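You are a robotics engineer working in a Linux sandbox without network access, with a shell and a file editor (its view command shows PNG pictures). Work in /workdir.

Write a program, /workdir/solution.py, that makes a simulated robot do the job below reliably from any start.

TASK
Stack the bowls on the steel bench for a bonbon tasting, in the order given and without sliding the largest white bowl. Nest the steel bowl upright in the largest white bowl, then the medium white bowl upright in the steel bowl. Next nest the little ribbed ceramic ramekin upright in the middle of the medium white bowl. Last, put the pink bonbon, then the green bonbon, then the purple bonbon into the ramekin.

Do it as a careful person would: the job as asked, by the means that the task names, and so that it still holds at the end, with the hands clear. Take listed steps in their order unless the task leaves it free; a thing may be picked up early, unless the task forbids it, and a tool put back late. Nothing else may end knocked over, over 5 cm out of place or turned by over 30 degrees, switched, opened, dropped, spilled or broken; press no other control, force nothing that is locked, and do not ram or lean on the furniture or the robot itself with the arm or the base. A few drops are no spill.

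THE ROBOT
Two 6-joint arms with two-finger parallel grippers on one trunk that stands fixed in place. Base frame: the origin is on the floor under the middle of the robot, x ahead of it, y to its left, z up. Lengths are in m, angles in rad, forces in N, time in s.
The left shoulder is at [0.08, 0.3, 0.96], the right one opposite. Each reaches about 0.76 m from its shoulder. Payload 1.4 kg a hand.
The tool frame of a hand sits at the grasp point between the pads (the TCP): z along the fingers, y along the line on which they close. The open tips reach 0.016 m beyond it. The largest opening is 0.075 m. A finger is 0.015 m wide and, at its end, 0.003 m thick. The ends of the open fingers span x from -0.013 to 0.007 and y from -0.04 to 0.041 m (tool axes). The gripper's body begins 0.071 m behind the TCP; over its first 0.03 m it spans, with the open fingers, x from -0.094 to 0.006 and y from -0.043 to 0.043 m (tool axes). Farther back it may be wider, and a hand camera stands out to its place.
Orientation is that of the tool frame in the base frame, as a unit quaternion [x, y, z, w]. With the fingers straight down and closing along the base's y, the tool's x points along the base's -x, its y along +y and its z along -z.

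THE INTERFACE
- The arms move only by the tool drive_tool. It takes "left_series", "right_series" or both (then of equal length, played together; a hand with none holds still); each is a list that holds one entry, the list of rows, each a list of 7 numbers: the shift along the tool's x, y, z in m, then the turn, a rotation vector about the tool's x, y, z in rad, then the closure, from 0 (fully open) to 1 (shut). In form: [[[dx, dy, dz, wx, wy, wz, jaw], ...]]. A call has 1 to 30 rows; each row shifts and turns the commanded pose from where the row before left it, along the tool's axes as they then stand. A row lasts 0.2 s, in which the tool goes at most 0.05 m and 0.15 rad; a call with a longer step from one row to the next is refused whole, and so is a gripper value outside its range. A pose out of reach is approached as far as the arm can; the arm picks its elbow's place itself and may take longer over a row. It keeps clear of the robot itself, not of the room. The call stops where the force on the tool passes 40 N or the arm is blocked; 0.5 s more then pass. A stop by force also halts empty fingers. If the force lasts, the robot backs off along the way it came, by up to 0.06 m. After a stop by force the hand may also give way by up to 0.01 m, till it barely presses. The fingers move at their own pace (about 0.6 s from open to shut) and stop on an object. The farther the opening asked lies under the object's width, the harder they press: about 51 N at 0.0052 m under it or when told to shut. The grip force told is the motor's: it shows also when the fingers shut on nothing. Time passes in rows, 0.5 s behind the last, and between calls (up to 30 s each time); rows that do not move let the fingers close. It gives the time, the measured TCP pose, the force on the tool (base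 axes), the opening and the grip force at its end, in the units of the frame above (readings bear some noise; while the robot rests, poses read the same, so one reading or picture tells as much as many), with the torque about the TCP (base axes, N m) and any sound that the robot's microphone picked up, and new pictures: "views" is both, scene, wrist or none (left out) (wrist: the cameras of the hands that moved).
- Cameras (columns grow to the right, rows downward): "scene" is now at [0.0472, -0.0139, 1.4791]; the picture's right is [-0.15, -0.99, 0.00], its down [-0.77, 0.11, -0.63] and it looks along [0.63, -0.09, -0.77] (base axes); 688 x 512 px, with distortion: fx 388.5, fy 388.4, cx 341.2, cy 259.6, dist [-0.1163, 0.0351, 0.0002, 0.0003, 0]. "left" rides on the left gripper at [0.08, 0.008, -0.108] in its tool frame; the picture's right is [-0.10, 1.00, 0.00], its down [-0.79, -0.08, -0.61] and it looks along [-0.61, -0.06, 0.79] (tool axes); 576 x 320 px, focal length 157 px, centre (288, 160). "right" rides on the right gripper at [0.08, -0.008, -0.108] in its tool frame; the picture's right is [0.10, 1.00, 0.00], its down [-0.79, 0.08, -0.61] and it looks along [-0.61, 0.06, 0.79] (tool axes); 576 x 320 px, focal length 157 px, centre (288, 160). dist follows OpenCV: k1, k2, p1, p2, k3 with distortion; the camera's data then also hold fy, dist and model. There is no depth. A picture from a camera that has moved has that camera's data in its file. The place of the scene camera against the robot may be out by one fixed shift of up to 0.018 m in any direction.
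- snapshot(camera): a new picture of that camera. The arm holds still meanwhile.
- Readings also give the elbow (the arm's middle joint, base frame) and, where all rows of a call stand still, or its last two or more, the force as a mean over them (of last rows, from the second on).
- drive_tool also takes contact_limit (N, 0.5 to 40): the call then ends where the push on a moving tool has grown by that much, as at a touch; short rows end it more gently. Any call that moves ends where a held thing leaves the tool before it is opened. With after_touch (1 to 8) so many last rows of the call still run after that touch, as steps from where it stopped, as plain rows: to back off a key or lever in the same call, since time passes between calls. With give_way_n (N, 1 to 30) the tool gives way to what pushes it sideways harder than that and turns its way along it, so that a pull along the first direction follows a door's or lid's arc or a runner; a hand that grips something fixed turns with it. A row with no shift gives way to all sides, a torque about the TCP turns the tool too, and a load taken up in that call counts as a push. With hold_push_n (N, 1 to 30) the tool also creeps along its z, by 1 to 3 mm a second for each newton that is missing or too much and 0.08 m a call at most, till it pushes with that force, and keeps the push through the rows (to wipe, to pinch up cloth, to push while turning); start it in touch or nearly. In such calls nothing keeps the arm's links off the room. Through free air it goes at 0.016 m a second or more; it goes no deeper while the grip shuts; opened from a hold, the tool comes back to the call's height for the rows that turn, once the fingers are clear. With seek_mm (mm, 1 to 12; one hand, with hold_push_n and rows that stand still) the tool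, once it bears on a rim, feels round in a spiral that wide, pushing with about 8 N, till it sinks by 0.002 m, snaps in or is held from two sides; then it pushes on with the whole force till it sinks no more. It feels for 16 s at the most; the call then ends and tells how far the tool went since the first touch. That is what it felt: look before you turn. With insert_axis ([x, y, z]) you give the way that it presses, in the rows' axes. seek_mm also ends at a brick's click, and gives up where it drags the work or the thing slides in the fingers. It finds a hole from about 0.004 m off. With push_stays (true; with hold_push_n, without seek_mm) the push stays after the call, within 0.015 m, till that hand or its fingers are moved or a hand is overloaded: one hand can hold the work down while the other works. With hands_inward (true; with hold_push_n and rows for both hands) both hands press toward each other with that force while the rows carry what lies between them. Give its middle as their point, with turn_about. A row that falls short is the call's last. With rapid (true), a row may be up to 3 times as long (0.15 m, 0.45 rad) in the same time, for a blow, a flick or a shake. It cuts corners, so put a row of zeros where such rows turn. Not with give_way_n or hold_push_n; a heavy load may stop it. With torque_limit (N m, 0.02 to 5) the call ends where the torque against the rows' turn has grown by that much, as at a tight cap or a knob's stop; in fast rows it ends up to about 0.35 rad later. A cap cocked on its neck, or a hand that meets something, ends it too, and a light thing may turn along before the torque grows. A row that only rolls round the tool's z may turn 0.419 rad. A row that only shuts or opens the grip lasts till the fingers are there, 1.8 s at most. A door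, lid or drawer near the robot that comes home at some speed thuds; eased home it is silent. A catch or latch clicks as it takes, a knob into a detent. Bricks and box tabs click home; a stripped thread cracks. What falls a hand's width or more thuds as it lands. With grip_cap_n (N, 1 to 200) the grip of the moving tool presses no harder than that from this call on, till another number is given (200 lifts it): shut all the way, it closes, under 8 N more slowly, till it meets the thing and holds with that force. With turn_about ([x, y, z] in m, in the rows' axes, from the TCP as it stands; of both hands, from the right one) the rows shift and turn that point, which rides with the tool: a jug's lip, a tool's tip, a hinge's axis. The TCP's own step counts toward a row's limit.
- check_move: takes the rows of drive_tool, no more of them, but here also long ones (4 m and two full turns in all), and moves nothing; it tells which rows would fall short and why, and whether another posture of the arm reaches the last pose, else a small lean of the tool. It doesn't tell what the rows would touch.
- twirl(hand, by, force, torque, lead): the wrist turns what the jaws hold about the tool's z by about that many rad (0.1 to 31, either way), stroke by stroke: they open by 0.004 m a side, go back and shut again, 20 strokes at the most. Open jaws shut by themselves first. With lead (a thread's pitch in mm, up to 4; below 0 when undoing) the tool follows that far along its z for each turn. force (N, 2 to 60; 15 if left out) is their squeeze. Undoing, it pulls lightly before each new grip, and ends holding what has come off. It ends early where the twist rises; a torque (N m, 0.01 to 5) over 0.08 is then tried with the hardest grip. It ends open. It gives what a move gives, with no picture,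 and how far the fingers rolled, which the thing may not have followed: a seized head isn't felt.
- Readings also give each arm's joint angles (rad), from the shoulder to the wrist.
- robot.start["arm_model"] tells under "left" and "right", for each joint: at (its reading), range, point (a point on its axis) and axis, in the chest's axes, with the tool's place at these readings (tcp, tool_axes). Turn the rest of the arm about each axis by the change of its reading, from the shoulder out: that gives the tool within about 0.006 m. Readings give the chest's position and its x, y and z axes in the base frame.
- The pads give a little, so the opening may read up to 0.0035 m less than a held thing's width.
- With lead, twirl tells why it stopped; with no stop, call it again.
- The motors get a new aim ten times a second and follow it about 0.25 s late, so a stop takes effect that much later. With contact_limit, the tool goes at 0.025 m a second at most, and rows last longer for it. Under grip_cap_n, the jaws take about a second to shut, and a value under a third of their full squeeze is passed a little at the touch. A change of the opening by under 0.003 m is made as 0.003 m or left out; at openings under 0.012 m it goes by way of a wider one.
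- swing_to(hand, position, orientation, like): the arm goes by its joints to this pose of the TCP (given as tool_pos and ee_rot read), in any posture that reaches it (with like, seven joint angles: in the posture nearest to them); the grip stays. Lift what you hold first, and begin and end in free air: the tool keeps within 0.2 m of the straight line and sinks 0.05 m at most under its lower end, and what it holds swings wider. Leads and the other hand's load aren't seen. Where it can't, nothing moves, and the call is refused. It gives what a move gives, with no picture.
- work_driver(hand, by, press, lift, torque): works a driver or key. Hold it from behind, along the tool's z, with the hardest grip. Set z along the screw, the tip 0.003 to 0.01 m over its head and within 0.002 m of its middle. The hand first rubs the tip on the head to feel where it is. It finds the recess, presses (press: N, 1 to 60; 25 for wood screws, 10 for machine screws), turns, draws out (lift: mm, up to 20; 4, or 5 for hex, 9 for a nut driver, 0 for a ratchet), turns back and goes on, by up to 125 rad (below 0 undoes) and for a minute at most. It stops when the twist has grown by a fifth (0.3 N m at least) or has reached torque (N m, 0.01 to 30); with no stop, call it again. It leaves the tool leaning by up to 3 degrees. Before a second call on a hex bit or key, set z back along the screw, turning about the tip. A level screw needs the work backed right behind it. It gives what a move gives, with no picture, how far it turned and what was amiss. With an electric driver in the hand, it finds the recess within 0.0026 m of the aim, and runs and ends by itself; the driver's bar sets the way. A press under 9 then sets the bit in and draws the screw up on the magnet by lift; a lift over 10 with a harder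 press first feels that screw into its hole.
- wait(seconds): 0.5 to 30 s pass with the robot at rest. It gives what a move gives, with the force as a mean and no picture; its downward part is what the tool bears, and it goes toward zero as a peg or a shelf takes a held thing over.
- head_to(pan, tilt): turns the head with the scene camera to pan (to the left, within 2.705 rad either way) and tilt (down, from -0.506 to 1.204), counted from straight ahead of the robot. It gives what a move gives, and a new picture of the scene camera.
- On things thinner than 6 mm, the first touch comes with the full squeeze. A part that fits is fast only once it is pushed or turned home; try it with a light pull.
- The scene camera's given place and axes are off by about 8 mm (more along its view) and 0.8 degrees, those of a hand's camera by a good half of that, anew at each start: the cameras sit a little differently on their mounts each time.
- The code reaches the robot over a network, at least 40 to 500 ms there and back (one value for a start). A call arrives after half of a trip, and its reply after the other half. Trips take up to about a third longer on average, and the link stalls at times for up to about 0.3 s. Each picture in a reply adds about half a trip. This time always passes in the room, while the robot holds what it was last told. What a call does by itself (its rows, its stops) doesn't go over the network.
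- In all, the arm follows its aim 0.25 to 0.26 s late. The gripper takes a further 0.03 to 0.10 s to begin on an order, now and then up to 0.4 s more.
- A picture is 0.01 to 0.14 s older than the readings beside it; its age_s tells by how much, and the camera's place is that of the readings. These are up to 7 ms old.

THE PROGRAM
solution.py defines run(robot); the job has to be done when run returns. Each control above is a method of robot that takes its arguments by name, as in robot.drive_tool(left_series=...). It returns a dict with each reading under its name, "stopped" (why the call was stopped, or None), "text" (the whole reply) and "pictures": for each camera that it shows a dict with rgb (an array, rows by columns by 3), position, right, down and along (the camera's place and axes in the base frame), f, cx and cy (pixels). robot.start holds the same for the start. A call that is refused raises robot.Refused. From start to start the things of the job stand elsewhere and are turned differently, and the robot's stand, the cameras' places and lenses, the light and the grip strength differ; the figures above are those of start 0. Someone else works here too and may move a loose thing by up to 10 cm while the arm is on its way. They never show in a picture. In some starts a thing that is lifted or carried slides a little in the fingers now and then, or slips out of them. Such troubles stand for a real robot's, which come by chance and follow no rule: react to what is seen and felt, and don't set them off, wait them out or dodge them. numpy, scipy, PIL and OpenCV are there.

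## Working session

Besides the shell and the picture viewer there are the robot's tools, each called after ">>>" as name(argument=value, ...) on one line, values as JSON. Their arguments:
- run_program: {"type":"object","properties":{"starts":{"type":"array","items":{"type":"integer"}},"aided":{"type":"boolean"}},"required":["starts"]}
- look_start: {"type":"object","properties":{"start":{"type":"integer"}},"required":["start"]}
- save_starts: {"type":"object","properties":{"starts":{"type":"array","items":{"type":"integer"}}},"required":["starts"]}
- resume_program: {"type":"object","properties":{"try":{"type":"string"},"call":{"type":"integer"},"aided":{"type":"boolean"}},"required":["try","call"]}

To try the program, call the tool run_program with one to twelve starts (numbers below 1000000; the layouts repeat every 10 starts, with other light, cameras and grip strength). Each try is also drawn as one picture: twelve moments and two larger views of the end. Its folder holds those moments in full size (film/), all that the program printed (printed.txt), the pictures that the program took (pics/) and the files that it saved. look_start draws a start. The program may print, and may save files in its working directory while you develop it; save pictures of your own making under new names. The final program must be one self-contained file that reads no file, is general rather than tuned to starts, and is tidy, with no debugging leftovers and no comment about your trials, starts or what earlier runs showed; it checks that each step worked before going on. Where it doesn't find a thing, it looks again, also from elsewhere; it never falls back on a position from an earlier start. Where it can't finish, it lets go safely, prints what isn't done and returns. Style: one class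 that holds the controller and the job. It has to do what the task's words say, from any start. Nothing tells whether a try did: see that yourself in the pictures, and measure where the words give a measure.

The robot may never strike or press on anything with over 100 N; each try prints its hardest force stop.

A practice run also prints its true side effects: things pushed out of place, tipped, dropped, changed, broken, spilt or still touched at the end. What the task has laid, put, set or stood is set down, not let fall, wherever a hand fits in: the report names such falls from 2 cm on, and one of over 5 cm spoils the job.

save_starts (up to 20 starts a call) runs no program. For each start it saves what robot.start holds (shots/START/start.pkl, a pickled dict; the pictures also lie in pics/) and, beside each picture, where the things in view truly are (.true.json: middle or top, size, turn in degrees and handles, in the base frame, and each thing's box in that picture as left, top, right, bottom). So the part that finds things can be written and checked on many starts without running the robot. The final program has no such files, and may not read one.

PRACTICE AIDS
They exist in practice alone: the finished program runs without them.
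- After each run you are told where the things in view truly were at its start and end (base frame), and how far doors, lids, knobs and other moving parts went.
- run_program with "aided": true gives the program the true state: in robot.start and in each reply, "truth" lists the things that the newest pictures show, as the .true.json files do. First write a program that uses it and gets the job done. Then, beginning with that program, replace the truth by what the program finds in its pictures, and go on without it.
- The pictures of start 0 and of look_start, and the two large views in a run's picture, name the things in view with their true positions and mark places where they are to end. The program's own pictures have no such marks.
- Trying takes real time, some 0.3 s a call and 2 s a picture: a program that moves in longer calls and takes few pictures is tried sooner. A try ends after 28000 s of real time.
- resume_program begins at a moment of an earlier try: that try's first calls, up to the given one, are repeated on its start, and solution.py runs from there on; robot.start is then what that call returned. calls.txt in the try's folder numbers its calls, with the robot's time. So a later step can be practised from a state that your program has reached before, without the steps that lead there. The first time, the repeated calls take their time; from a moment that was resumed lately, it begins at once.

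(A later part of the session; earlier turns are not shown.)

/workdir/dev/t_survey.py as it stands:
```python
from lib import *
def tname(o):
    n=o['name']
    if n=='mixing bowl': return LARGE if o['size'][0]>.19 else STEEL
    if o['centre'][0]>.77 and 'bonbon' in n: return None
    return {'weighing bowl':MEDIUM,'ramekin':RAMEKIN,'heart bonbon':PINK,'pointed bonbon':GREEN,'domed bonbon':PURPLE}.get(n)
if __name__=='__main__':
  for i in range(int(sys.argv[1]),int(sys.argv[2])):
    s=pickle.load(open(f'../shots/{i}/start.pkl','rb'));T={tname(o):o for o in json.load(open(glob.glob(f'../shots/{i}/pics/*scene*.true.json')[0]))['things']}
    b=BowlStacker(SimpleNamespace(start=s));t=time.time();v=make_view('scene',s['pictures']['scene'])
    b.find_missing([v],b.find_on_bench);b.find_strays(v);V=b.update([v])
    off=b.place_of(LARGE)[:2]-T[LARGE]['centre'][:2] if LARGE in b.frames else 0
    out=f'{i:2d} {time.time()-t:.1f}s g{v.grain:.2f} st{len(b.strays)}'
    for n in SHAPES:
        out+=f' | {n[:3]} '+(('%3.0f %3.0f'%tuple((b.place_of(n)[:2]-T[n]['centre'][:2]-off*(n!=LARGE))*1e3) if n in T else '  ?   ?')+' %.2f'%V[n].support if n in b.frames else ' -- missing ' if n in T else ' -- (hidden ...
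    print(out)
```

```bash
cd /workdir/dev; cat src/c_act.py | tail -n +301; cat src/d_dev.py; cat ed.py; cat summ.py; cat cal2.py
```

```text
        room = np.array([cv2.pointPolygonTest(bench, tuple(point[:2]), True) for point in grid]) - SHAPES[name].foot
        gap = self.gap_around(grid, name)
        for place in self.strays:
            gap = np.minimum(gap, np.linalg.norm(grid - place, axis=1) - SHAPES[name].radius - 0.015)
        cost = np.maximum(np.max([span(hand, grid) for hand in hands], axis=0), 0.56)
        cost += 2 * np.maximum(0.045 - gap, 0) + np.maximum(0.03 - room, 0) / 2
        cost += 100 * (np.maximum(0.012 - gap, 0) + np.maximum(0.005 - room, 0))
        return grid[cost.argmin()]

    def plan(self, name):
        """The hand, the grip, the opening and the goal for the next move of a thing. Where the hand that can take it
        reaches the target badly, the goal is a spot on the bench from which the other hand takes it on."""
        thing, target, spot = SHAPES[name], STEPS[name], self.free_spot(name, SIDE)
        grips, lean = grips_on(thing)
        direct = {hand: lean + self.rate_lays(hand, name, target, grips)[0] for hand in SIDE}
        ways = [(direct[hand], hand, target) for hand in SIDE]
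        for hand in SIDE if name not in self.passed_on and self.gap_around(spot, name) > 0.01 else ():
            onward = self.rate_takes(OTHER[hand], rigid(shift=spot), grips, thing.takes[0][1])[0] + direct[OTHER[hand]]
            ways.append((lean + self.rate_lays(hand, name, spot, grips)[0] + onward.min() + DETOUR, hand, spot))
        plans = []
        for extra, gape, short in thing.takes:
            takes = {hand: self.rate_takes(hand, self.pose(name), rigid(shift=-short * Y) @ grips, gape)
                     for hand in SIDE}
            for cost, hand, goal in ways:
                cost = cost + takes[hand][0] + extra
                plans.append((cost.min(), hand, takes[hand][1][cost.argmin()], gape, goal))
        cost, *best = min(plans, key=lambda plan: plan[0])
        if not np.isfinite(cost):
            self.forget(name)
            raise RuntimeError(f'No grip reaches the {name}.')
        return best

    # The job.

    def holds(self, hand):
        """Whether the fingers press on something other than each other; a faint reading is taken again."""
        arm = self.arms[hand]
        for _ in range(4):
            if arm.squeeze >= 0.4:
                return arm.opening > 0.0011
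            self.read(self.robot.wait(seconds=0.5))
        return False

    def check_grip(self, hand):
        if not self.holds(hand):
            raise RuntimeError(f'The {hand} hand does not hold the {self.held(hand)}.')

    def sag(self, hand, point, weight):
        """The bias of the joints that bears this weight at a point in the hand's axes."""
        slope = derivative(lambda q: apply(arm_frames(hand, q)[-1], point[None])[..., 0, 2], self.arms[hand].q)[1]
        return SOFTNESS * slope * weight

    def close_in(self, hand, name, grip):
        """Brings the open fingers around a thing, looking again on the way, and gives the error that is left. A bonbon
        between the fingers lies in their shadow, so there it need not be seen."""
        self.travel(hand, backed_off(self.pose(name) @ grip, 0.07))
        self.look(hand, name)
        self.move(hand, backed_off(self.pose(name) @ grip, 0.03), 1, 0.015)
        self.look(hand, name)
        for _ in range(3):
            if name in BOWLS:
                self.move(hand, self.pose(name) @ grip, 3)
                self.look(hand, name)
            else:
                self.touch_down(hand, self.pose(name) @ grip)
                self.update([self.snapshot('scene'), self.snapshot(hand)])
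            error = self.place_of(hand) - (self.pose(name) @ grip)[:3, 3]
            if np.linalg.norm(error * [1, 1, 1 if name in BOWLS else 0.4]) < 0.0025:
                break
        if np.linalg.norm(error) > 0.008:
            raise RuntimeError(f'The {hand} hand does not get down to the {name}.')
        return error

    def pinch(self, hand, narrowest):
        """Closes on a bonbon anew and at most a mm farther each time, until a light grip lasts. Under a cap the fingers
        go in steps of 3 mm, or at first of 1 mm, until they are near their aim: asked for 4.2 mm, they go 4 or 6 mm.
        Drag on the bench feels like a grip, but goes once the arm eases off."""
        arm, reached = self.arms[hand], 0.0345
        for _ in range(90):
            self.set_jaws(hand, reached + 0.005)
            self.set_jaws(hand, max(arm.opening - 0.0042, reached + 0.0004), grip_cap_n=2)
            if arm.squeeze > LIGHT_GRIP:
                self.ease(hand, arm.bias)
                self.read(self.robot.wait(seconds=1))
                if arm.squeeze > LIGHT_GRIP and arm.opening < 0.0315:
                    return True
            reached = min(reached, arm.opening)
            if reached < narrowest:
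                break
        return False

    def clamp(self, hand, width):
        """Shuts on a bowl's wall."""
        self.set_jaws(hand, 0)
        return self.holds(hand) and self.arms[hand].opening < width + 0.004

    def next_trial(self, hand, name, grip):
        """How far ahead to take a bonbon, and how narrow a grip will do. In a miss the fingers squeeze it out away from
        themselves, so the aim follows it; if it has stayed in its place, it may lie on its side."""
        miss, thing = self.misses.get(name), SHAPES[name]
        trial = SimpleNamespace(hand=hand, place=self.place_of(name), ahead=unit(grip[:3, 2] * [1, 1, 0]), aim=0,
                                narrowest=thing.narrowest)
        if miss and name in BONBONS:
            pushed = (trial.place - miss.place) @ miss.ahead
            if abs(pushed) < 0.0015:
                trial.narrowest = max(miss.narrowest - 0.004, 0.0135)
            elif abs(pushed) < 0.03 and hand == miss.hand:
                trial.aim = np.clip(miss.aim + 0.0016 * np.sign(pushed), -0.005, 0.005)
        return trial

    def take(self, hand, name, grip, gape):
        """Picks a thing up, and checks that it has come along."""
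        arm, thing, trial = self.arms[hand], SHAPES[name], self.next_trial(hand, name, grip)
        grip = rigid(shift=trial.aim * trial.ahead) @ grip
        self.set_jaws(hand, gape, grip_cap_n=200)
        trial.aim += self.close_in(hand, name, grip) @ trial.ahead
        self.misses[name] = trial
        if not (self.clamp(hand, thing.pinch) if name in BOWLS else self.pinch(hand, trial.narrowest)):
            self.let_go(hand, gape)
            self.doubt(name, 0, np.array([0.008, 0.008, 0]))
            raise RuntimeError(f'The {hand} hand has no good grip on the {name}.')
        self.handled.add(name)
        self.laid.discard(name)
        aside = difference(self.pose(name) @ grip, self.pose(hand))[1] * Y
        self.attach(name, hand, np.eye(4), rigid(shift=aside) @ inverse(self.pose(hand)) @ self.pose(name))
        self.doubt(name, 0.05 * (name in BOWLS), 0.003)
        arm.bias = arm.bias + self.sag(hand, self.in_hand(hand)[:3, 3], thing.weight)
        self.move(hand, raised(self.pose(hand), 0.025 if name in BOWLS else 0.018), 1)
        self.check_grip(hand)
        self.look(hand, None)
        del self.misses[name]

    def release_pose(self, hand, target):
        """The pose, seen from the seat, at which to let go of the thing as it is held; None if there is none."""
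        cost, releases = self.rate_lays(hand, self.held(hand), target, inverse(self.in_hand(hand))[None])
        return releases[0] if np.isfinite(cost[0]) else None

    def lay(self, hand, target):
        """Sets the thing in the hand down in a bowl or on the bench, draws back, and checks that it is there."""
        arm, name = self.arms[hand], self.held(hand)

        def goal(height):
            self.check_grip(hand)
            if release is None:
                raise RuntimeError(f'The {name} cannot be set down there as it is held.')
            return raised(rigid(shift=self.seat(target)) @ release @ inverse(self.in_hand(hand)), height)

        release = self.release_pose(hand, target)
        self.travel(hand, goal(0), come_down=False)
        for most in 1, 0.04, 0.014:
            height = min(most, self.pose(hand)[2, 3] - goal(0)[2, 3])
            if most < 1:
                self.move(hand, goal(height), 2)
            self.look(hand, target if isinstance(target, str) else None)
            if most > 0.02:
                release = self.release_pose(hand, target)
                self.move(hand, goal(height), 1)
        self.move(hand, goal(0.0015), 2, 0.005)
        self.let_go(hand, max(SHAPES[name].pinch, arm.opening) + RELEASE)
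        if isinstance(target, str):
            self.nest(name, target, self.place_of(name) - self.place_of(target), 0.004)
            self.laid |= {name} & set(BONBONS)
        else:
            self.stand(name, self.place_of(name), 0.005)
        self.move(hand, backed_off(self.pose(hand), 0.06 if name in BOWLS else 0.09), 0)
        self.look(hand, name)

    def is_done(self, name):
        """Whether a thing is in its bowl and, if it is a bowl that is still empty, upright and in the middle."""
        if name not in self.contents(STEPS[name]):
            return False
        offset = np.linalg.norm((self.place_of(name) - self.place_of(STEPS[name]))[:2])
        return name in BONBONS or bool(self.contents(name)) or offset < 0.013 and self.pose(name)[2, 2] > np.cos(0.16)

    def steps_left(self):
        return [name for name in STEPS if not self.is_done(name)]

    def put_down(self, hand):
        self.lay(hand, self.free_spot(self.held(hand), [hand]))

    def advance(self, name):
        """Moves a thing once: into its bowl, or to where the other hand can go on with it. A thing that is still in
        a hand goes on to its bowl if it can, and else back on the bench."""
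        target = STEPS[name]
        for hand in filter(self.held, SIDE):
            direct = self.held(hand) == name and target in self.frames and self.release_pose(hand, target) is not None
            return self.lay(hand, target) if direct else self.put_down(hand)
        if self.missing([name, target]):
            raise RuntimeError(f"Not found: {', '.join(self.missing([name, target]))}.")
        hand, grip, gape, goal = self.plan(name)
        while not self.arms[hand].calibrated:
            self.calibrate(hand)
            hand, grip, gape, goal = self.plan(name)
        self.park(OTHER[hand])
        self.take(hand, name, grip, gape)
        self.lay(hand, goal)
        if goal is not target:
            self.passed_on.add(name)

    def withdraw(self):
        """Opens, draws back and parks each hand that does not hold a thing; what a hand has lost is forgotten."""
        for hand, arm in self.arms.items():
            if self.held(hand) and not self.holds(hand):
                self.forget(self.held(hand))
            if not arm.parked and not self.held(hand):
                self.let_go(hand, arm.opening + RELEASE)
                self.move(hand, backed_off(self.pose(hand), 0.04), 0)
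                self.park(hand)

    def attempt(self, action):
        """Runs an action and tells whether it went through."""
        try:
            action()
        except (RuntimeError, self.robot.Refused) as setback:
            print(setback)
            return False
        return True

    def go_on(self):
        """Looks the bench over with the hands clear, then works through the steps that are left."""
        self.withdraw()
        self.survey()
        self.checked = not self.steps_left()
        while self.steps_left() and self.tries[self.steps_left()[0]] < TRIES:
            name = self.steps_left()[0]
            self.tries[name] += 3 if self.missing([name, STEPS[name]]) else 1
            self.advance(name)

    def let_all_go(self):
        self.withdraw()
        for hand in filter(self.held, SIDE):
            self.put_down(hand)
        self.withdraw()

    def work(self):
        self.attempt(self.clear_view)
        for _ in range(30):
            if self.attempt(self.go_on) and (self.checked or self.steps_left()):
                break
        for _ in range(4):
            if self.attempt(self.let_all_go):
                break
        for name in self.steps_left():
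            print(f'Not done: the {name} is not in the {STEPS[name]}.')


def run(robot):
    BowlStacker(robot).work()

# ---- development logging ----
import pickle, time, traceback
np.set_printoptions(precision=1, suppress=True, linewidth=220, floatmode='fixed')
_make_view = make_view
_print = print
def note(*a):
    with open('dev.txt', 'a') as f: _print(*a, file=f)
print = note
def make_view(camera, picture):
    v = _make_view(camera, picture); v.picture = picture; return v
def tname(o):
    n = o['name']
    if n == 'mixing bowl': return LARGE if max(o['size']) > .19 else STEEL
    if o['centre'][0] > .78 and 'bonbon' in n: return None
    return {'weighing bowl': MEDIUM, 'ramekin': RAMEKIN, 'heart bonbon': PINK, 'pointed bonbon': GREEN, 'domed bonbon': PURPLE}.get(n)
class Proxy:
    def __init__(s, robot):
        s.r = robot; s.start = robot.start; s.Refused = robot.Refused; s.log = []; s.truth = {}; s.last = robot.start
    def __getattr__(s, name):
        def call(**kw):
            r = getattr(s.r, name)(**kw)
            s.log.append((name, kw, {k: v for k, v in r.items() if k != 'pictures'}))
            if 'time' in r and 'left_tool_pos' in r: s.last = r
            if r.get('truth'): s.truth.update({tname(o): o for o in r['truth']})
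            if r.get('stopped') or any('sound' in k or 'heard' in k for k in r): print('   !!', len(s.log), name, r.get('stopped'), {k: v for k, v in r.items() if 'sound' in k or 'heard' in k})
            return r
        return call
class Dev(BowlStacker):
    nfit = 0; tag = ''; quiet = False
    def pinch(s, hand, *widths):
        s.quiet = True
        try: r = super().pinch(hand, *widths)
        finally: s.quiet = False
        s.say(f'    PINCHED {r} {s.arms[hand].opening * 1e3:.1f} F {s.arms[hand].squeeze}'); return r
    def say(s, *a): note(f'[{len(s.robot.log):3d} {s.robot.last["time"]:5.0f}s]', *a)
    def marks(s, pairs, state):
        r = super().marks(pairs, state); s.sups = getattr(s, 'sups', []) + [{(m.name, m.view.camera): m.support for m in r}]; return r
    def peer(s, hand, pose, find):
        s.say('PEER', find.__name__[5:], hand); return super().peer(hand, pose, find)
    def go_on(s):
        s.say('GO ON'); return super().go_on()
    def update(s, views, hands=()):
        d = {k: v for k, v in s.__dict__.items() if k != 'robot'}; names = s.known() + list(hands)
        pickle.dump((d, [(v.camera, v.picture) for v in views], names, s.robot.truth, s.tag), open(f'fit{s.nfit:03d}.pkl', 'wb'))
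        s.sups = []; r = super().update(views, hands)
        out = ''
        for n in names:
            a = [next((f'{u[n, v.camera] * 100:.0f}' + ('' if u is s.sups[-1] else 'x') for u in s.sups[::-1] if (n, v.camera) in u), '-') for v in views]
            if set(a) != {'-'}: out += f' {n[:3]} ' + '/'.join(a) + (' GONE' if n in r and r[n].gone else '')
        T = s.robot.truth
        if LARGE in T and LARGE in s.frames:
            mid = lambda n: apply(s.pose(n), Z[None] * SHAPES[n].height / 2)[0]
            off = mid(LARGE) - T[LARGE]['centre']
            if s.tag in T and s.tag in s.frames:
                out += f' | {s.tag[:3]} err {(mid(s.tag) - T[s.tag]["centre"] - off) * 1e3} tilt {np.degrees(np.arccos(min(s.pose(s.tag)[2, 2], 1))):.0f}/{T[s.tag].get("tilt")} rel {(np.array(T[s.tag]["centre"]) - T[LARGE]["centre"]) * 1e3} lar {np.array(T[LARGE]["centre"][:2]) * 1e3}'
        s.say(f'  fit{s.nfit}' + out); s.nfit += 1
        return r
    def follow(s, hand, poses, pace, corrections):
        n = len(s.robot.log); super().follow(hand, poses, pace, corrections)
        want = s.leaned(hand, poses[-1]); got = s.pose(hand)
        s.say(f'    move {hand[0]} to {want[:3, 3] * 1e3} miss {(got[:3, 3] - want[:3, 3]) * 1e3} {np.degrees(np.linalg.norm(difference(want, got)[0])):.1f}deg lean {np.degrees(np.linalg.norm(difference(want, poses[-1])[0])):.0f} calls {len(s.robot.log) - n} bias {(s.arms[hand].bias * 1e3).round().astype(int)}')
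    def set_jaws(s, hand, opening, **o):
        p = s.place_of(hand); super().set_jaws(hand, opening, **o)
        if s.quiet and s.arms[hand].squeeze < 0.9: return
        s.say(f'    jaws {hand[0]} {opening * 1e3:.1f} -> {s.arms[hand].opening * 1e3:.1f} F {s.robot.last[hand + "_gripper_force"]} moved {(s.place_of(hand) - p) * 1e3}')
    def ease(s, hand, bias):
        p = s.place_of(hand); super().ease(hand, bias); s.say(f'    ease, moved {(s.place_of(hand) - p) * 1e3} bias {bias * 1e3}')
    def close_in(s, hand, name, grip):
        r = super().close_in(hand, name, grip); a = unit(grip[:3, 2] * [1, 1, 0]); m = s.place_of(hand) - (s.pose(name) @ grip)[:3, 3]
        s.say(f'    CLOSED IN along {m @ a * 1e3:.1f} side {m @ np.cross(Z, a) * 1e3:.1f} up {m[2] * 1e3:.1f}'); return r
    def let_go(s, hand, opening):
        p = s.place_of(hand); super().let_go(hand, opening); s.say(f'    let go, moved {(s.place_of(hand) - p) * 1e3}')
    def take(s, hand, name, grip, gape):
        s.tag = name; s.say('TAKE', hand, name, 'pitch %.0f' % np.degrees(np.arccos(-grip[2, 2])), 'gape', gape, 'aim %.1f' % (s.next_trial(hand, name, grip).aim * 1e3), 'narrowest %.1f' % (s.next_trial(hand, name, grip).narrowest * 1e3)); return super().take(hand, name, grip, gape)
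    def lay(s, hand, target):
        s.tag = s.held(hand); s.say('LAY', hand, s.tag, target if isinstance(target, str) else target * 1e3); return super().lay(hand, target)
    def rate_lays(s, hand, name, target, grips):
        r = super().rate_lays(hand, name, target, grips)
        if len(grips) == 1: s.say(f'  release cost {r[0][0]:.1f} at {r[1][0][:3, 3] * 1e3} tilt {np.degrees(np.arccos(min(r[1][0][2, 2], 1))):.0f}')
        return r
def run(robot):
    p = Proxy(robot); b = Dev(p); t0 = time.time()
    try: b.work()
    except Exception: print(traceback.format_exc()); _print(traceback.format_exc()[-400:])
    print('real', round(time.time() - t0), 'cpu', round(time.process_time()), 'robot', round(p.last['time']))
    pickle.dump(p.log, open('log.pkl', 'wb'))
def sub(path, pairs):
    s=open(path).read()
    for a,b in pairs:
        assert s.count(a)==1,(path,a,s.count(a))
        s=s.replace(a,b)
    open(path,'w').write(s)
def cut(path,a,b,new):
    s=open(path).read();i=s.index(a);j=s.index(b,i) if b else len(s);open(path,'w').write(s[:i]+new+s[j:])
A,B,C,D=('/workdir/dev/src/'+n for n in('a_head.py','b_see.py','c_act.py','d_dev.py'))
import sys,re,glob
# summ.py RUN [starts]: the course of each try in short
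for d in sorted(glob.glob(f'/workdir/runs/{int(sys.argv[1]):03d}_start*'),key=lambda d:int(d.split('start')[1])):
    s=d.split('start')[1]
    if sys.argv[2:] and s not in sys.argv[2:]: continue
    out=f'S{s}:';lar=None;last='';fit=0
    for l in open(d+'/dev.txt'):
        l=l.rstrip();m=re.search(r'fit(\d+)',l)
        if m: fit=int(m[1])
        m=re.search(r'lar \[ *(\S+) +(\S+?) *\]',l)
        if m:
            p=(float(m[1]),float(m[2]))
            if lar and abs(p[0]-lar[0])+abs(p[1]-lar[1])>2.5: out+=f' LAR{p[0]-lar[0]:+.0f}{p[1]-lar[1]:+.0f}@f{fit}';lar=p
            lar=lar or p
        if m:=re.search(r'TAKE (.)\S+ (...).* pitch (\d+) gape (\S+)',l): out+=f' | f{fit+1} {m[2]}.{m[1]}{m[3]}'+('n' if m[4] in('0.037','0.018') else '')
        elif m:=re.search(r'(?:jaws .|PINCHED) (0.0|True|False)(?: ->)? (\S+) F (\S+)',l): out+=f' o{m[2]}'+(f'/{m[3]}' if m[1]!='0.0' else '')
        elif m:=re.search(r'LAY .* \[',l): out+=' >bench'
        elif m:=re.search(r'release cost \S+ at \[.* (\S+) *\] tilt (\d+)',l): last=f' h{float(m[1]):.0f}t{m[2]}'
        elif 'let go, moved' in l: out+=last;last=''
        elif 'PEER' in l: out+=' PEER'+l.split('PEER')[1][:9].replace(' ','')
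        elif '!!' in l:
            if 'swing' not in l: out+=' !!'+l.split()[1]+(' SLIP' if 'left the tool' in l else ' '+l[-60:])
        elif not l.startswith('[') and 'left the tool' not in l: out+=' {'+l[:70].replace('Not seen where expected','unseen').replace(' bonbon','').replace('hand ','')+'}'
    print(out)
from cal import *
from crop import load2
import re
for d in sorted(glob.glob('/workdir/runs/03[47]_start*')):
    txt=open(d+'/dev.txt').read(); st=int(d.split('start')[1]); out=d[14:]
    last=sorted(glob.glob(d+'/fit*.pkl'))[-1]; D=pickle.load(open(last,'rb'))[0]
    s=D['state'][D['slot']['scene']]; out+=f' scene {np.degrees(s[:3]).round(1)} {(s[3:]*1e3).round(0)}'
    for k,h in re.findall(r'fit(\d+) [^\n|]* (rig|lef) ',txt):
        hand={'r':'right','l':'left'}[h[0]]; c=hand+' camera'
        b,views,names,_,_=load2(d,k); s=b.slot[c]
        b.state[s]=0; b.covariance[:]=0; b.covariance[s,s]=np.diag(np.r_[[.005]*3,.003,.003,.0065]**2)
        pairs=[(views[-1],hand)]; x,cov=b.refine(pairs,b.search(pairs)); m=b.marks(pairs,x)
        out+=f' | {h[0]} old {(D["state"][s][3:]*1e3).round(1)} new {(x[s][3:]*1e3).round(1)} {m[0].support:.2f}'
    print(out,flush=True)
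```

```bash
cd /workdir/dev; cat reg.py; cat crop.py | head -40; cat pin.py; grep -h "CLOSED IN" /workdir/runs/037_start*/dev.txt | wc -l
```

```text
from crop import *
from t_survey import tname
import re
rows=[]
for d in sorted(glob.glob('/workdir/runs/036_start*')):
    for l in open(d+'/dev.txt'):
        m=re.match(r'TRY (\w+) (\w) (\d+) (\S+) (\S+) (\d) d(\S+) n\d+ : (.*)\|(.*)',l)
        if m and not (d.endswith('36') and m[2]=='r'):
            w=re.findall(r'>(\d+\.\d)/',m[8]); lost=m[9].strip().endswith('0.0')
            rows.append((d[-2:]+'x',m[1],m[2],int(m[3]),float(m[4]),float(m[5]),int(m[6]) and not lost,float(m[7]),float(w[-1]) if w and int(m[6]) else 0,np.nan))
bad={('36','right'),('42','right'),('42','left'),('44','left'),('45','left')}
for d in sorted(glob.glob('/workdir/runs/03[47]_start*')):
    lines=open(d+'/dev.txt').read().split('\n'); L=pickle.load(open(d+'/log.pkl','rb')); hand=name=None
    for i,l in enumerate(lines):
        m=re.search(r'TAKE (\w+) (\w+ \w+) pitch (\d+)',l)
        if m: hand,name,pitch=m.groups()
        if 'CLOSED IN' in l and 'bonbon' in name and (d[-2:],hand) not in bad:
            k=int(re.search(r'fit(\d+)',lines[i-1]).group(1)); b,views,*_=load2(d,k); b.update(views)
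            j=next((j for j in range(i,len(lines)) if 'PINCHED' in lines[j] or 'TAKE' in lines[j]),None)
            if j is None or 'TAKE' in lines[j]: continue
            c0,c1=int(l[1:].split()[0]),int(lines[j][1:].split()[0])
            T=lambda c:next((np.array(o['centre']) for o in L[c-1][2].get('truth',[]) if tname(o)==name),None)
            if T(c0) is None or T(c1) is None: continue
            P=b.pose(hand); a=unit(P[:3,2]*[1,1,0]); corner=apply(P,CORNER[None])[0]-b.place_of(name)
            ok='True' in lines[j] and not any('does not hold' in x for x in lines[j:j+4])
            s=[s for s in b.sightings([(views[-1],name)],b.state) if s.misfit is not None]
            rows.append((d[-2:],name[:3],hand[0],int(pitch),corner@a*1e3,corner[2]*1e3-3,ok,(T(c1)-T(c0))@a*1e3,float(lines[j].split('PINCHED')[1].split()[1])*ok,s[0].misfit[1] if s else np.nan))
pickle.dump(rows,open('reg.pkl','wb'))
from lib import *
# crop.py RUNDIR-substring FIT...  : magnified crops round the stack
def load2(d,i):
    dd,pics,names,truth,tag=pickle.load(open(f'{d}/fit{int(i):03d}.pkl','rb'))
    b=BowlStacker.__new__(BowlStacker);b.__dict__.update(dd);views=[]
    for c,p in pics:
        v=make_view(c,p);v.picture=p;views.append(v)
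    return b,views,names,truth,tag
if __name__=='__main__':
  rows=[]
  for a in sys.argv[1:]:
    d,i=a.split(':');d=glob.glob(f'/workdir/runs/*{d}')[0]
    b,views,names,truth,tag=load2(d,i)
    row=[]
    for v in views:
        k=6 if v.camera=='scene' else 3
        im=draw(b,v,[n for n in names if n in b.frames and n in BONBONS],k)
        c=b.project(v,LARGE,np.array([[0,0,.05]]),b.state)[0]*k
        im=cv2.copyMakeBorder(im,400,400,400,400,0);x,y=(np.clip(c,0,v.size*k)+400).astype(int)
        im=im[y-180:y+180,x-210:x+210]
        row.append(im if v.camera=='scene' else im[::-1,::-1])
    rows+=row
  rows+=[rows[0]*0]*(-len(rows)%4)
  cv2.imwrite('/tmp/a.png',np.vstack([np.hstack(rows[i:i+4]) for i in range(0,len(rows),4)]))
import re,glob,sys
# pin.py RUN...: each first and later take of a bonbon: hand, pitch, place at closing, outcome
rows=[]
for run in sys.argv[1:]:
  for d in sorted(glob.glob(f'/workdir/runs/{int(run):03d}_start*')):
    cur=None
    for l in open(d+'/dev.txt'):
        if m:=re.search(r'TAKE (.)\S+ (pin|gre|pur).* pitch (\d+)',l): cur=dict(s=d.split('/')[-1].replace('_start',':'),h=m[1],n=m[2],p=int(m[3]),j='',miss='')
        elif 'TAKE' in l: cur=None
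        elif cur:
            if m:=re.search(r'CLOSED IN along (\S+) side (\S+) up (\S+)',l): cur['at']=m.groups();cur['in']=1
            elif (m:=re.search(r'move . to .* miss \[.* (\S+?) *\]',l)) and 'in' not in cur: cur['miss']=m[1]
            elif (m:=re.search(r'jaws . (\S+) -> (\S+) F (\S+) moved \[.* (\S+?) *\]',l)) and 'in' in cur: cur['j']+=f' {m[1]}>{m[2]}/{m[3]}'+(f'^{m[4]}' if abs(float(m[4]))>0.7 else '')
            elif m:=re.search(r'PINCHED (\S+)',l): cur['ok']=m[1][0];rows.append(cur);cur=None
for r in sorted(rows,key=lambda r:(r['n'],r['h'],r['p'])): print(r['n'],r['h'],r['p'],r['s'],'miss',r['miss'],'at',*r['at'],r['ok'],r['j'])
94
```

```bash
cd /workdir/dev; python summ.py 37; cat look.py
```

```text
S40: | f3 ste.r50 o2.4 h2t0 LAR-2-1@f10 | f12 med.l56 o4.0 h2t0 | f21 ram.l48 o6.4 !!111 SLIP | f26 ram.l48 o5.6 h6t0 | f34 pin.r48 o28.0/1.8 h4t0 | f42 gre.l36 o29.2/1.8 h7t14 | f50 pur.l32 o28.0/2.1 h29t14 {real 1291 cpu 65 robot 485}
S41: | f3 ste.r57 o2.4 h3t0 LAR-3+0@f10 | f12 med.l64 o5.1 h8t3 | f20 ram.l60 o5.8 {The ramekin cannot be set down there as it is held.} >bench h0t0 | f31 ram.l60 o6.5 h18t6 | f39 pin.r48 o27.2/2.9 h18t14 | f47 gre.l44 o27.5/2.7 >bench h0t0 | f55 gre.r48 o27.5/2.6 h30t14 | f63 pur.l36 o27.9/2.1 h34t28 {The purple is not seen where it was expected.} PEERin_bowls {real 1873 cpu 62 robot 697}
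S42: | f3 ste.r53 o3.5 h1t0 | f12 med.l64 o4.3 h8t0 | f22 ram.l56 o7.4 h10t6 | f30 pin.r48 o26.9/1.9 h10t0 | f38 gre.r48 o25.0/0.1 {The right has no good grip on the green.} | f42 gre.r48 o25.0/0.0 {The right has no good grip on the green.} | f46 gre.r48 o24.6/0.0 {The right has no good grip on the green.} | f51 gre.r48 o21.1/0.1 {The right has no good grip on the green.} | f55 gre.r48 o25.0/0.6 {The right has no good grip on the green.} | f59 gre.r48 o21.5/0.2 {The right has no good grip on the green.} | f64 gre.r48 o23.8/2.6 h17t7 | f72 pur.r36 o25.4/0.0 {The right has no good grip on the purple.} | f76 pur.r36 o25.4/0.1 {The right has no good grip on the purple.} | f81 pur.r36 o25.0/0.1 {The right has no good grip on the purple.} | f86 pur.r36 o25.4/0.2 {The right has no good grip on the purple.} | f90 pur.r36 o26.9/1.5 h24t7 {The purple is not seen where it was expected.} PEERin_bowls {real 3221 cpu 122 robot 1203}
S43: | f3 ste.r57 o5.0 h4t0 | f13 med.l64 o2.5 h3t0 | f21 ram.l52 o6.5 h10t0 | f29 pin.r48 o28.4/2.2 h4t0 | f37 gre.l40 o28.1/2.1 h14t14 | f45 pur.l28 o27.4/1.5 {The left does not hold the purple.} | f50 pur.l28 o27.7/1.9 h22t21 {The purple is not seen where it was expected.} PEERin_bowls {real 1362 cpu 71 robot 513}
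S44: | f3 ste.r53 o2.6 h4t0 LAR-2-1@f10 | f12 med.l64 o5.5 h14t10 | f20 ram.l60 o6.1 >bench h2t0 | f28 ram.r48 o5.8 h2t0 | f36 pin.r48 o28.4/2.6 {The ramekin is not seen where it was expected.} PEERin_bowls PEERon_bench PEERon_bench >bench h4t0 {Not found: ramekin.} PEERin_bowls | f53 pin.r44 o28.1/1.6 h6t7 | f61 gre.r44 o27.0/2.1 h11t7 | f69 pur.r48 o29.3/1.5 h18t10 {The purple is not seen where it was expected.} PEERin_bowls {real 1723 cpu 80 robot 615}
S45: | f3 ste.r53 o4.6 h2t0 | f12 med.l64 o5.5 h0t0 LAR-2-1@f20 | f21 ram.l60 o7.0 h9t3 | f29 pin.r48 o30.6/1.9 h11t7 | f37 gre.l44 o25.1/0.0 {The left has no good grip on the green.} | f41 gre.l44 o21.1/0.5 {The left has no good grip on the green.} | f45 gre.l44 o16.9/0.1 {The left has no good grip on the green.} | f49 gre.l44 o24.7/0.0 {The left has no good grip on the green.} | f53 gre.l44 o21.3/0.0 {The left has no good grip on the green.} | f57 gre.l44 o16.5/0.1 {The left has no good grip on the green.} | f61 gre.l44 o24.9/0.1 {The left has no good grip on the green.} | f65 gre.l44 o24.5/0.0 {The left has no good grip on the green.} | f69 gre.l44 o24.7/0.0 {The left has no good grip on the green.} | f73 gre.l44 o21.5/0.1 {The left has no good grip on the green.} | f78 gre.l44 o25.3/0.0 {The left has no good grip on the green.} | f82 gre.l44 o21.5/0.1 {The left has no good grip on the green.} {Not done: the green is not in the ramekin.} {Not done: the purple is not in the ramekin.} {real 3570 cpu 101 robot 1399}
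S46: | f3 ste.r57 o4.7 h4t0 | f12 med.l64 o5.5 !!75 SLIP h4t0 PEERin_bowls PEERon_bench PEERon_bench {Not found: medium white bowl.} PEERin_bowls LAR-1-6@f24 | f25 ram.l56 o5.9 LAR+3-12@f30 h0t0 {The ramekin is not seen where it was expected.} PEERin_bowls PEERon_bench PEERon_bench | f41 med.l60 {The medium white bowl is not seen where it was expected.} PEERin_bowls PEERon_bench PEERon_bench {Not found: ramekin.} PEERin_bowls PEERon_bench PEERon_bench {Not found: ramekin.} PEERin_bowls PEERon_bench PEERon_bench {Not found: ramekin.} PEERin_bowls PEERon_bench PEERon_bench {Not found: ramekin.} PEERin_bowls PEERon_bench PEERon_bench {Not done: the ramekin is not in the medium white bowl.} {Not done: the pink is not in the ramekin.} {Not done: the green is not in the ramekin.} {Not done: the purple is not in the ramekin.} {real 2193 cpu 77 robot 629}
S47: | f3 ste.r57 o2.5 h5t0 | f12 med.l64 o2.5 h7t0 | f21 ram.l60 o6.8 h18t3 | f29 pin.r32 o27.4/1.3 h19t28 | f37 gre.l44 o27.4/1.9 >bench h0t0 !!267    !! 267 drive_tool None {'heard': 'thud, thud'} {The green is not seen where it was expected.} PEERin_bowls PEERon_bench PEERon_bench {Not found: green.} PEERin_bowls PEERon_bench PEERon_bench {Not found: green.} PEERin_bowls PEERon_bench PEERon_bench {Not found: green.} PEERin_bowls PEERon_bench PEERon_bench {Not found: green.} PEERin_bowls PEERon_bench PEERon_bench {Not done: the green is not in the ramekin.} {Not done: the purple is not in the ramekin.} {real 1707 cpu 57 robot 653}
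S48: | f3 ste.r57 o4.5 h2t0 | f12 med.l64 o4.2 h5t0 | f21 ram.l60 o6.2 h12t0 | f29 pin.r48 o29.1/1.4 h12t7 | f37 gre.l44 o28.0/2.0 >bench h0t0 | f45 gre.r44 o28.3/2.1 h19t14 | f53 pur.l32 o25.2/0.2 {The left has no good grip on the purple.} | f57 pur.l32 o26.6/1.3 {The left does not hold the purple.} | f62 pur.l32 o24.4/2.0 {The left does not hold the purple.} | f67 pur.l32 o25.2/0.1 {The left has no good grip on the purple.} | f71 pur.l32 o26.0/1.2 {The left does not hold the purple.} | f76 pur.l32 o23.2/1.2 {The left does not hold the purple.} | f81 pur.l32 o24.4/0.1 {The left has no good grip on the purple.} | f85 pur.l32 o24.9/0.0 {The left has no good grip on the purple.} | f89 pur.l32 o28.0/2.2 >bench h0t0 | f97 pur.r40 o28.0/2.2 h24t7 {The purple is not seen where it was expected.} PEERin_bowls {real 3682 cpu 115 robot 1386}
S49: | f3 ste.r50 o3.7 h2t0 | f12 med.r64 o3.2 h5t0 | f20 ram.l60 o6.5 >bench h0t0 | f28 ram.r48 o5.7 h3t0 | f36 pin.r48 o30.2/1.7 h3t0 | f44 gre.l44 o28.0/2.0 >bench h0t0 | f52 gre.r44 o28.8/1.8 h18t14 | f61 pur.r36 o26.7/1.2 h16t7 {The purple is not seen where it was expected.} PEERin_bowls {real 1590 cpu 71 robot 596}
from crop import *
# look.py RUN:FIT[n] ... scene crop + hand view, as the program had them (n: no marks)
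rows=[]
for a in sys.argv[1:]:
    d,i=a.split(':');d=glob.glob(f'/workdir/runs/*{d}')[0]
    b,views,names,truth,tag=load2(d,i.rstrip('npb'))
    if 'p' not in i and 'n' not in i: b.update(views)
    im=pair(b,views,[] if 'n' in i else [n for n in names if n in b.frames],'b' in i)
    im=(255*(im/255)**.7).astype(np.uint8);cv2.putText(im,a,(3,24),0,.8,(0,255,255),2);rows.append(cv2.resize(im,None,fx=.7,fy=.7,interpolation=cv2.INTER_AREA))
cv2.imwrite('/tmp/a.png',np.vstack(rows))
```

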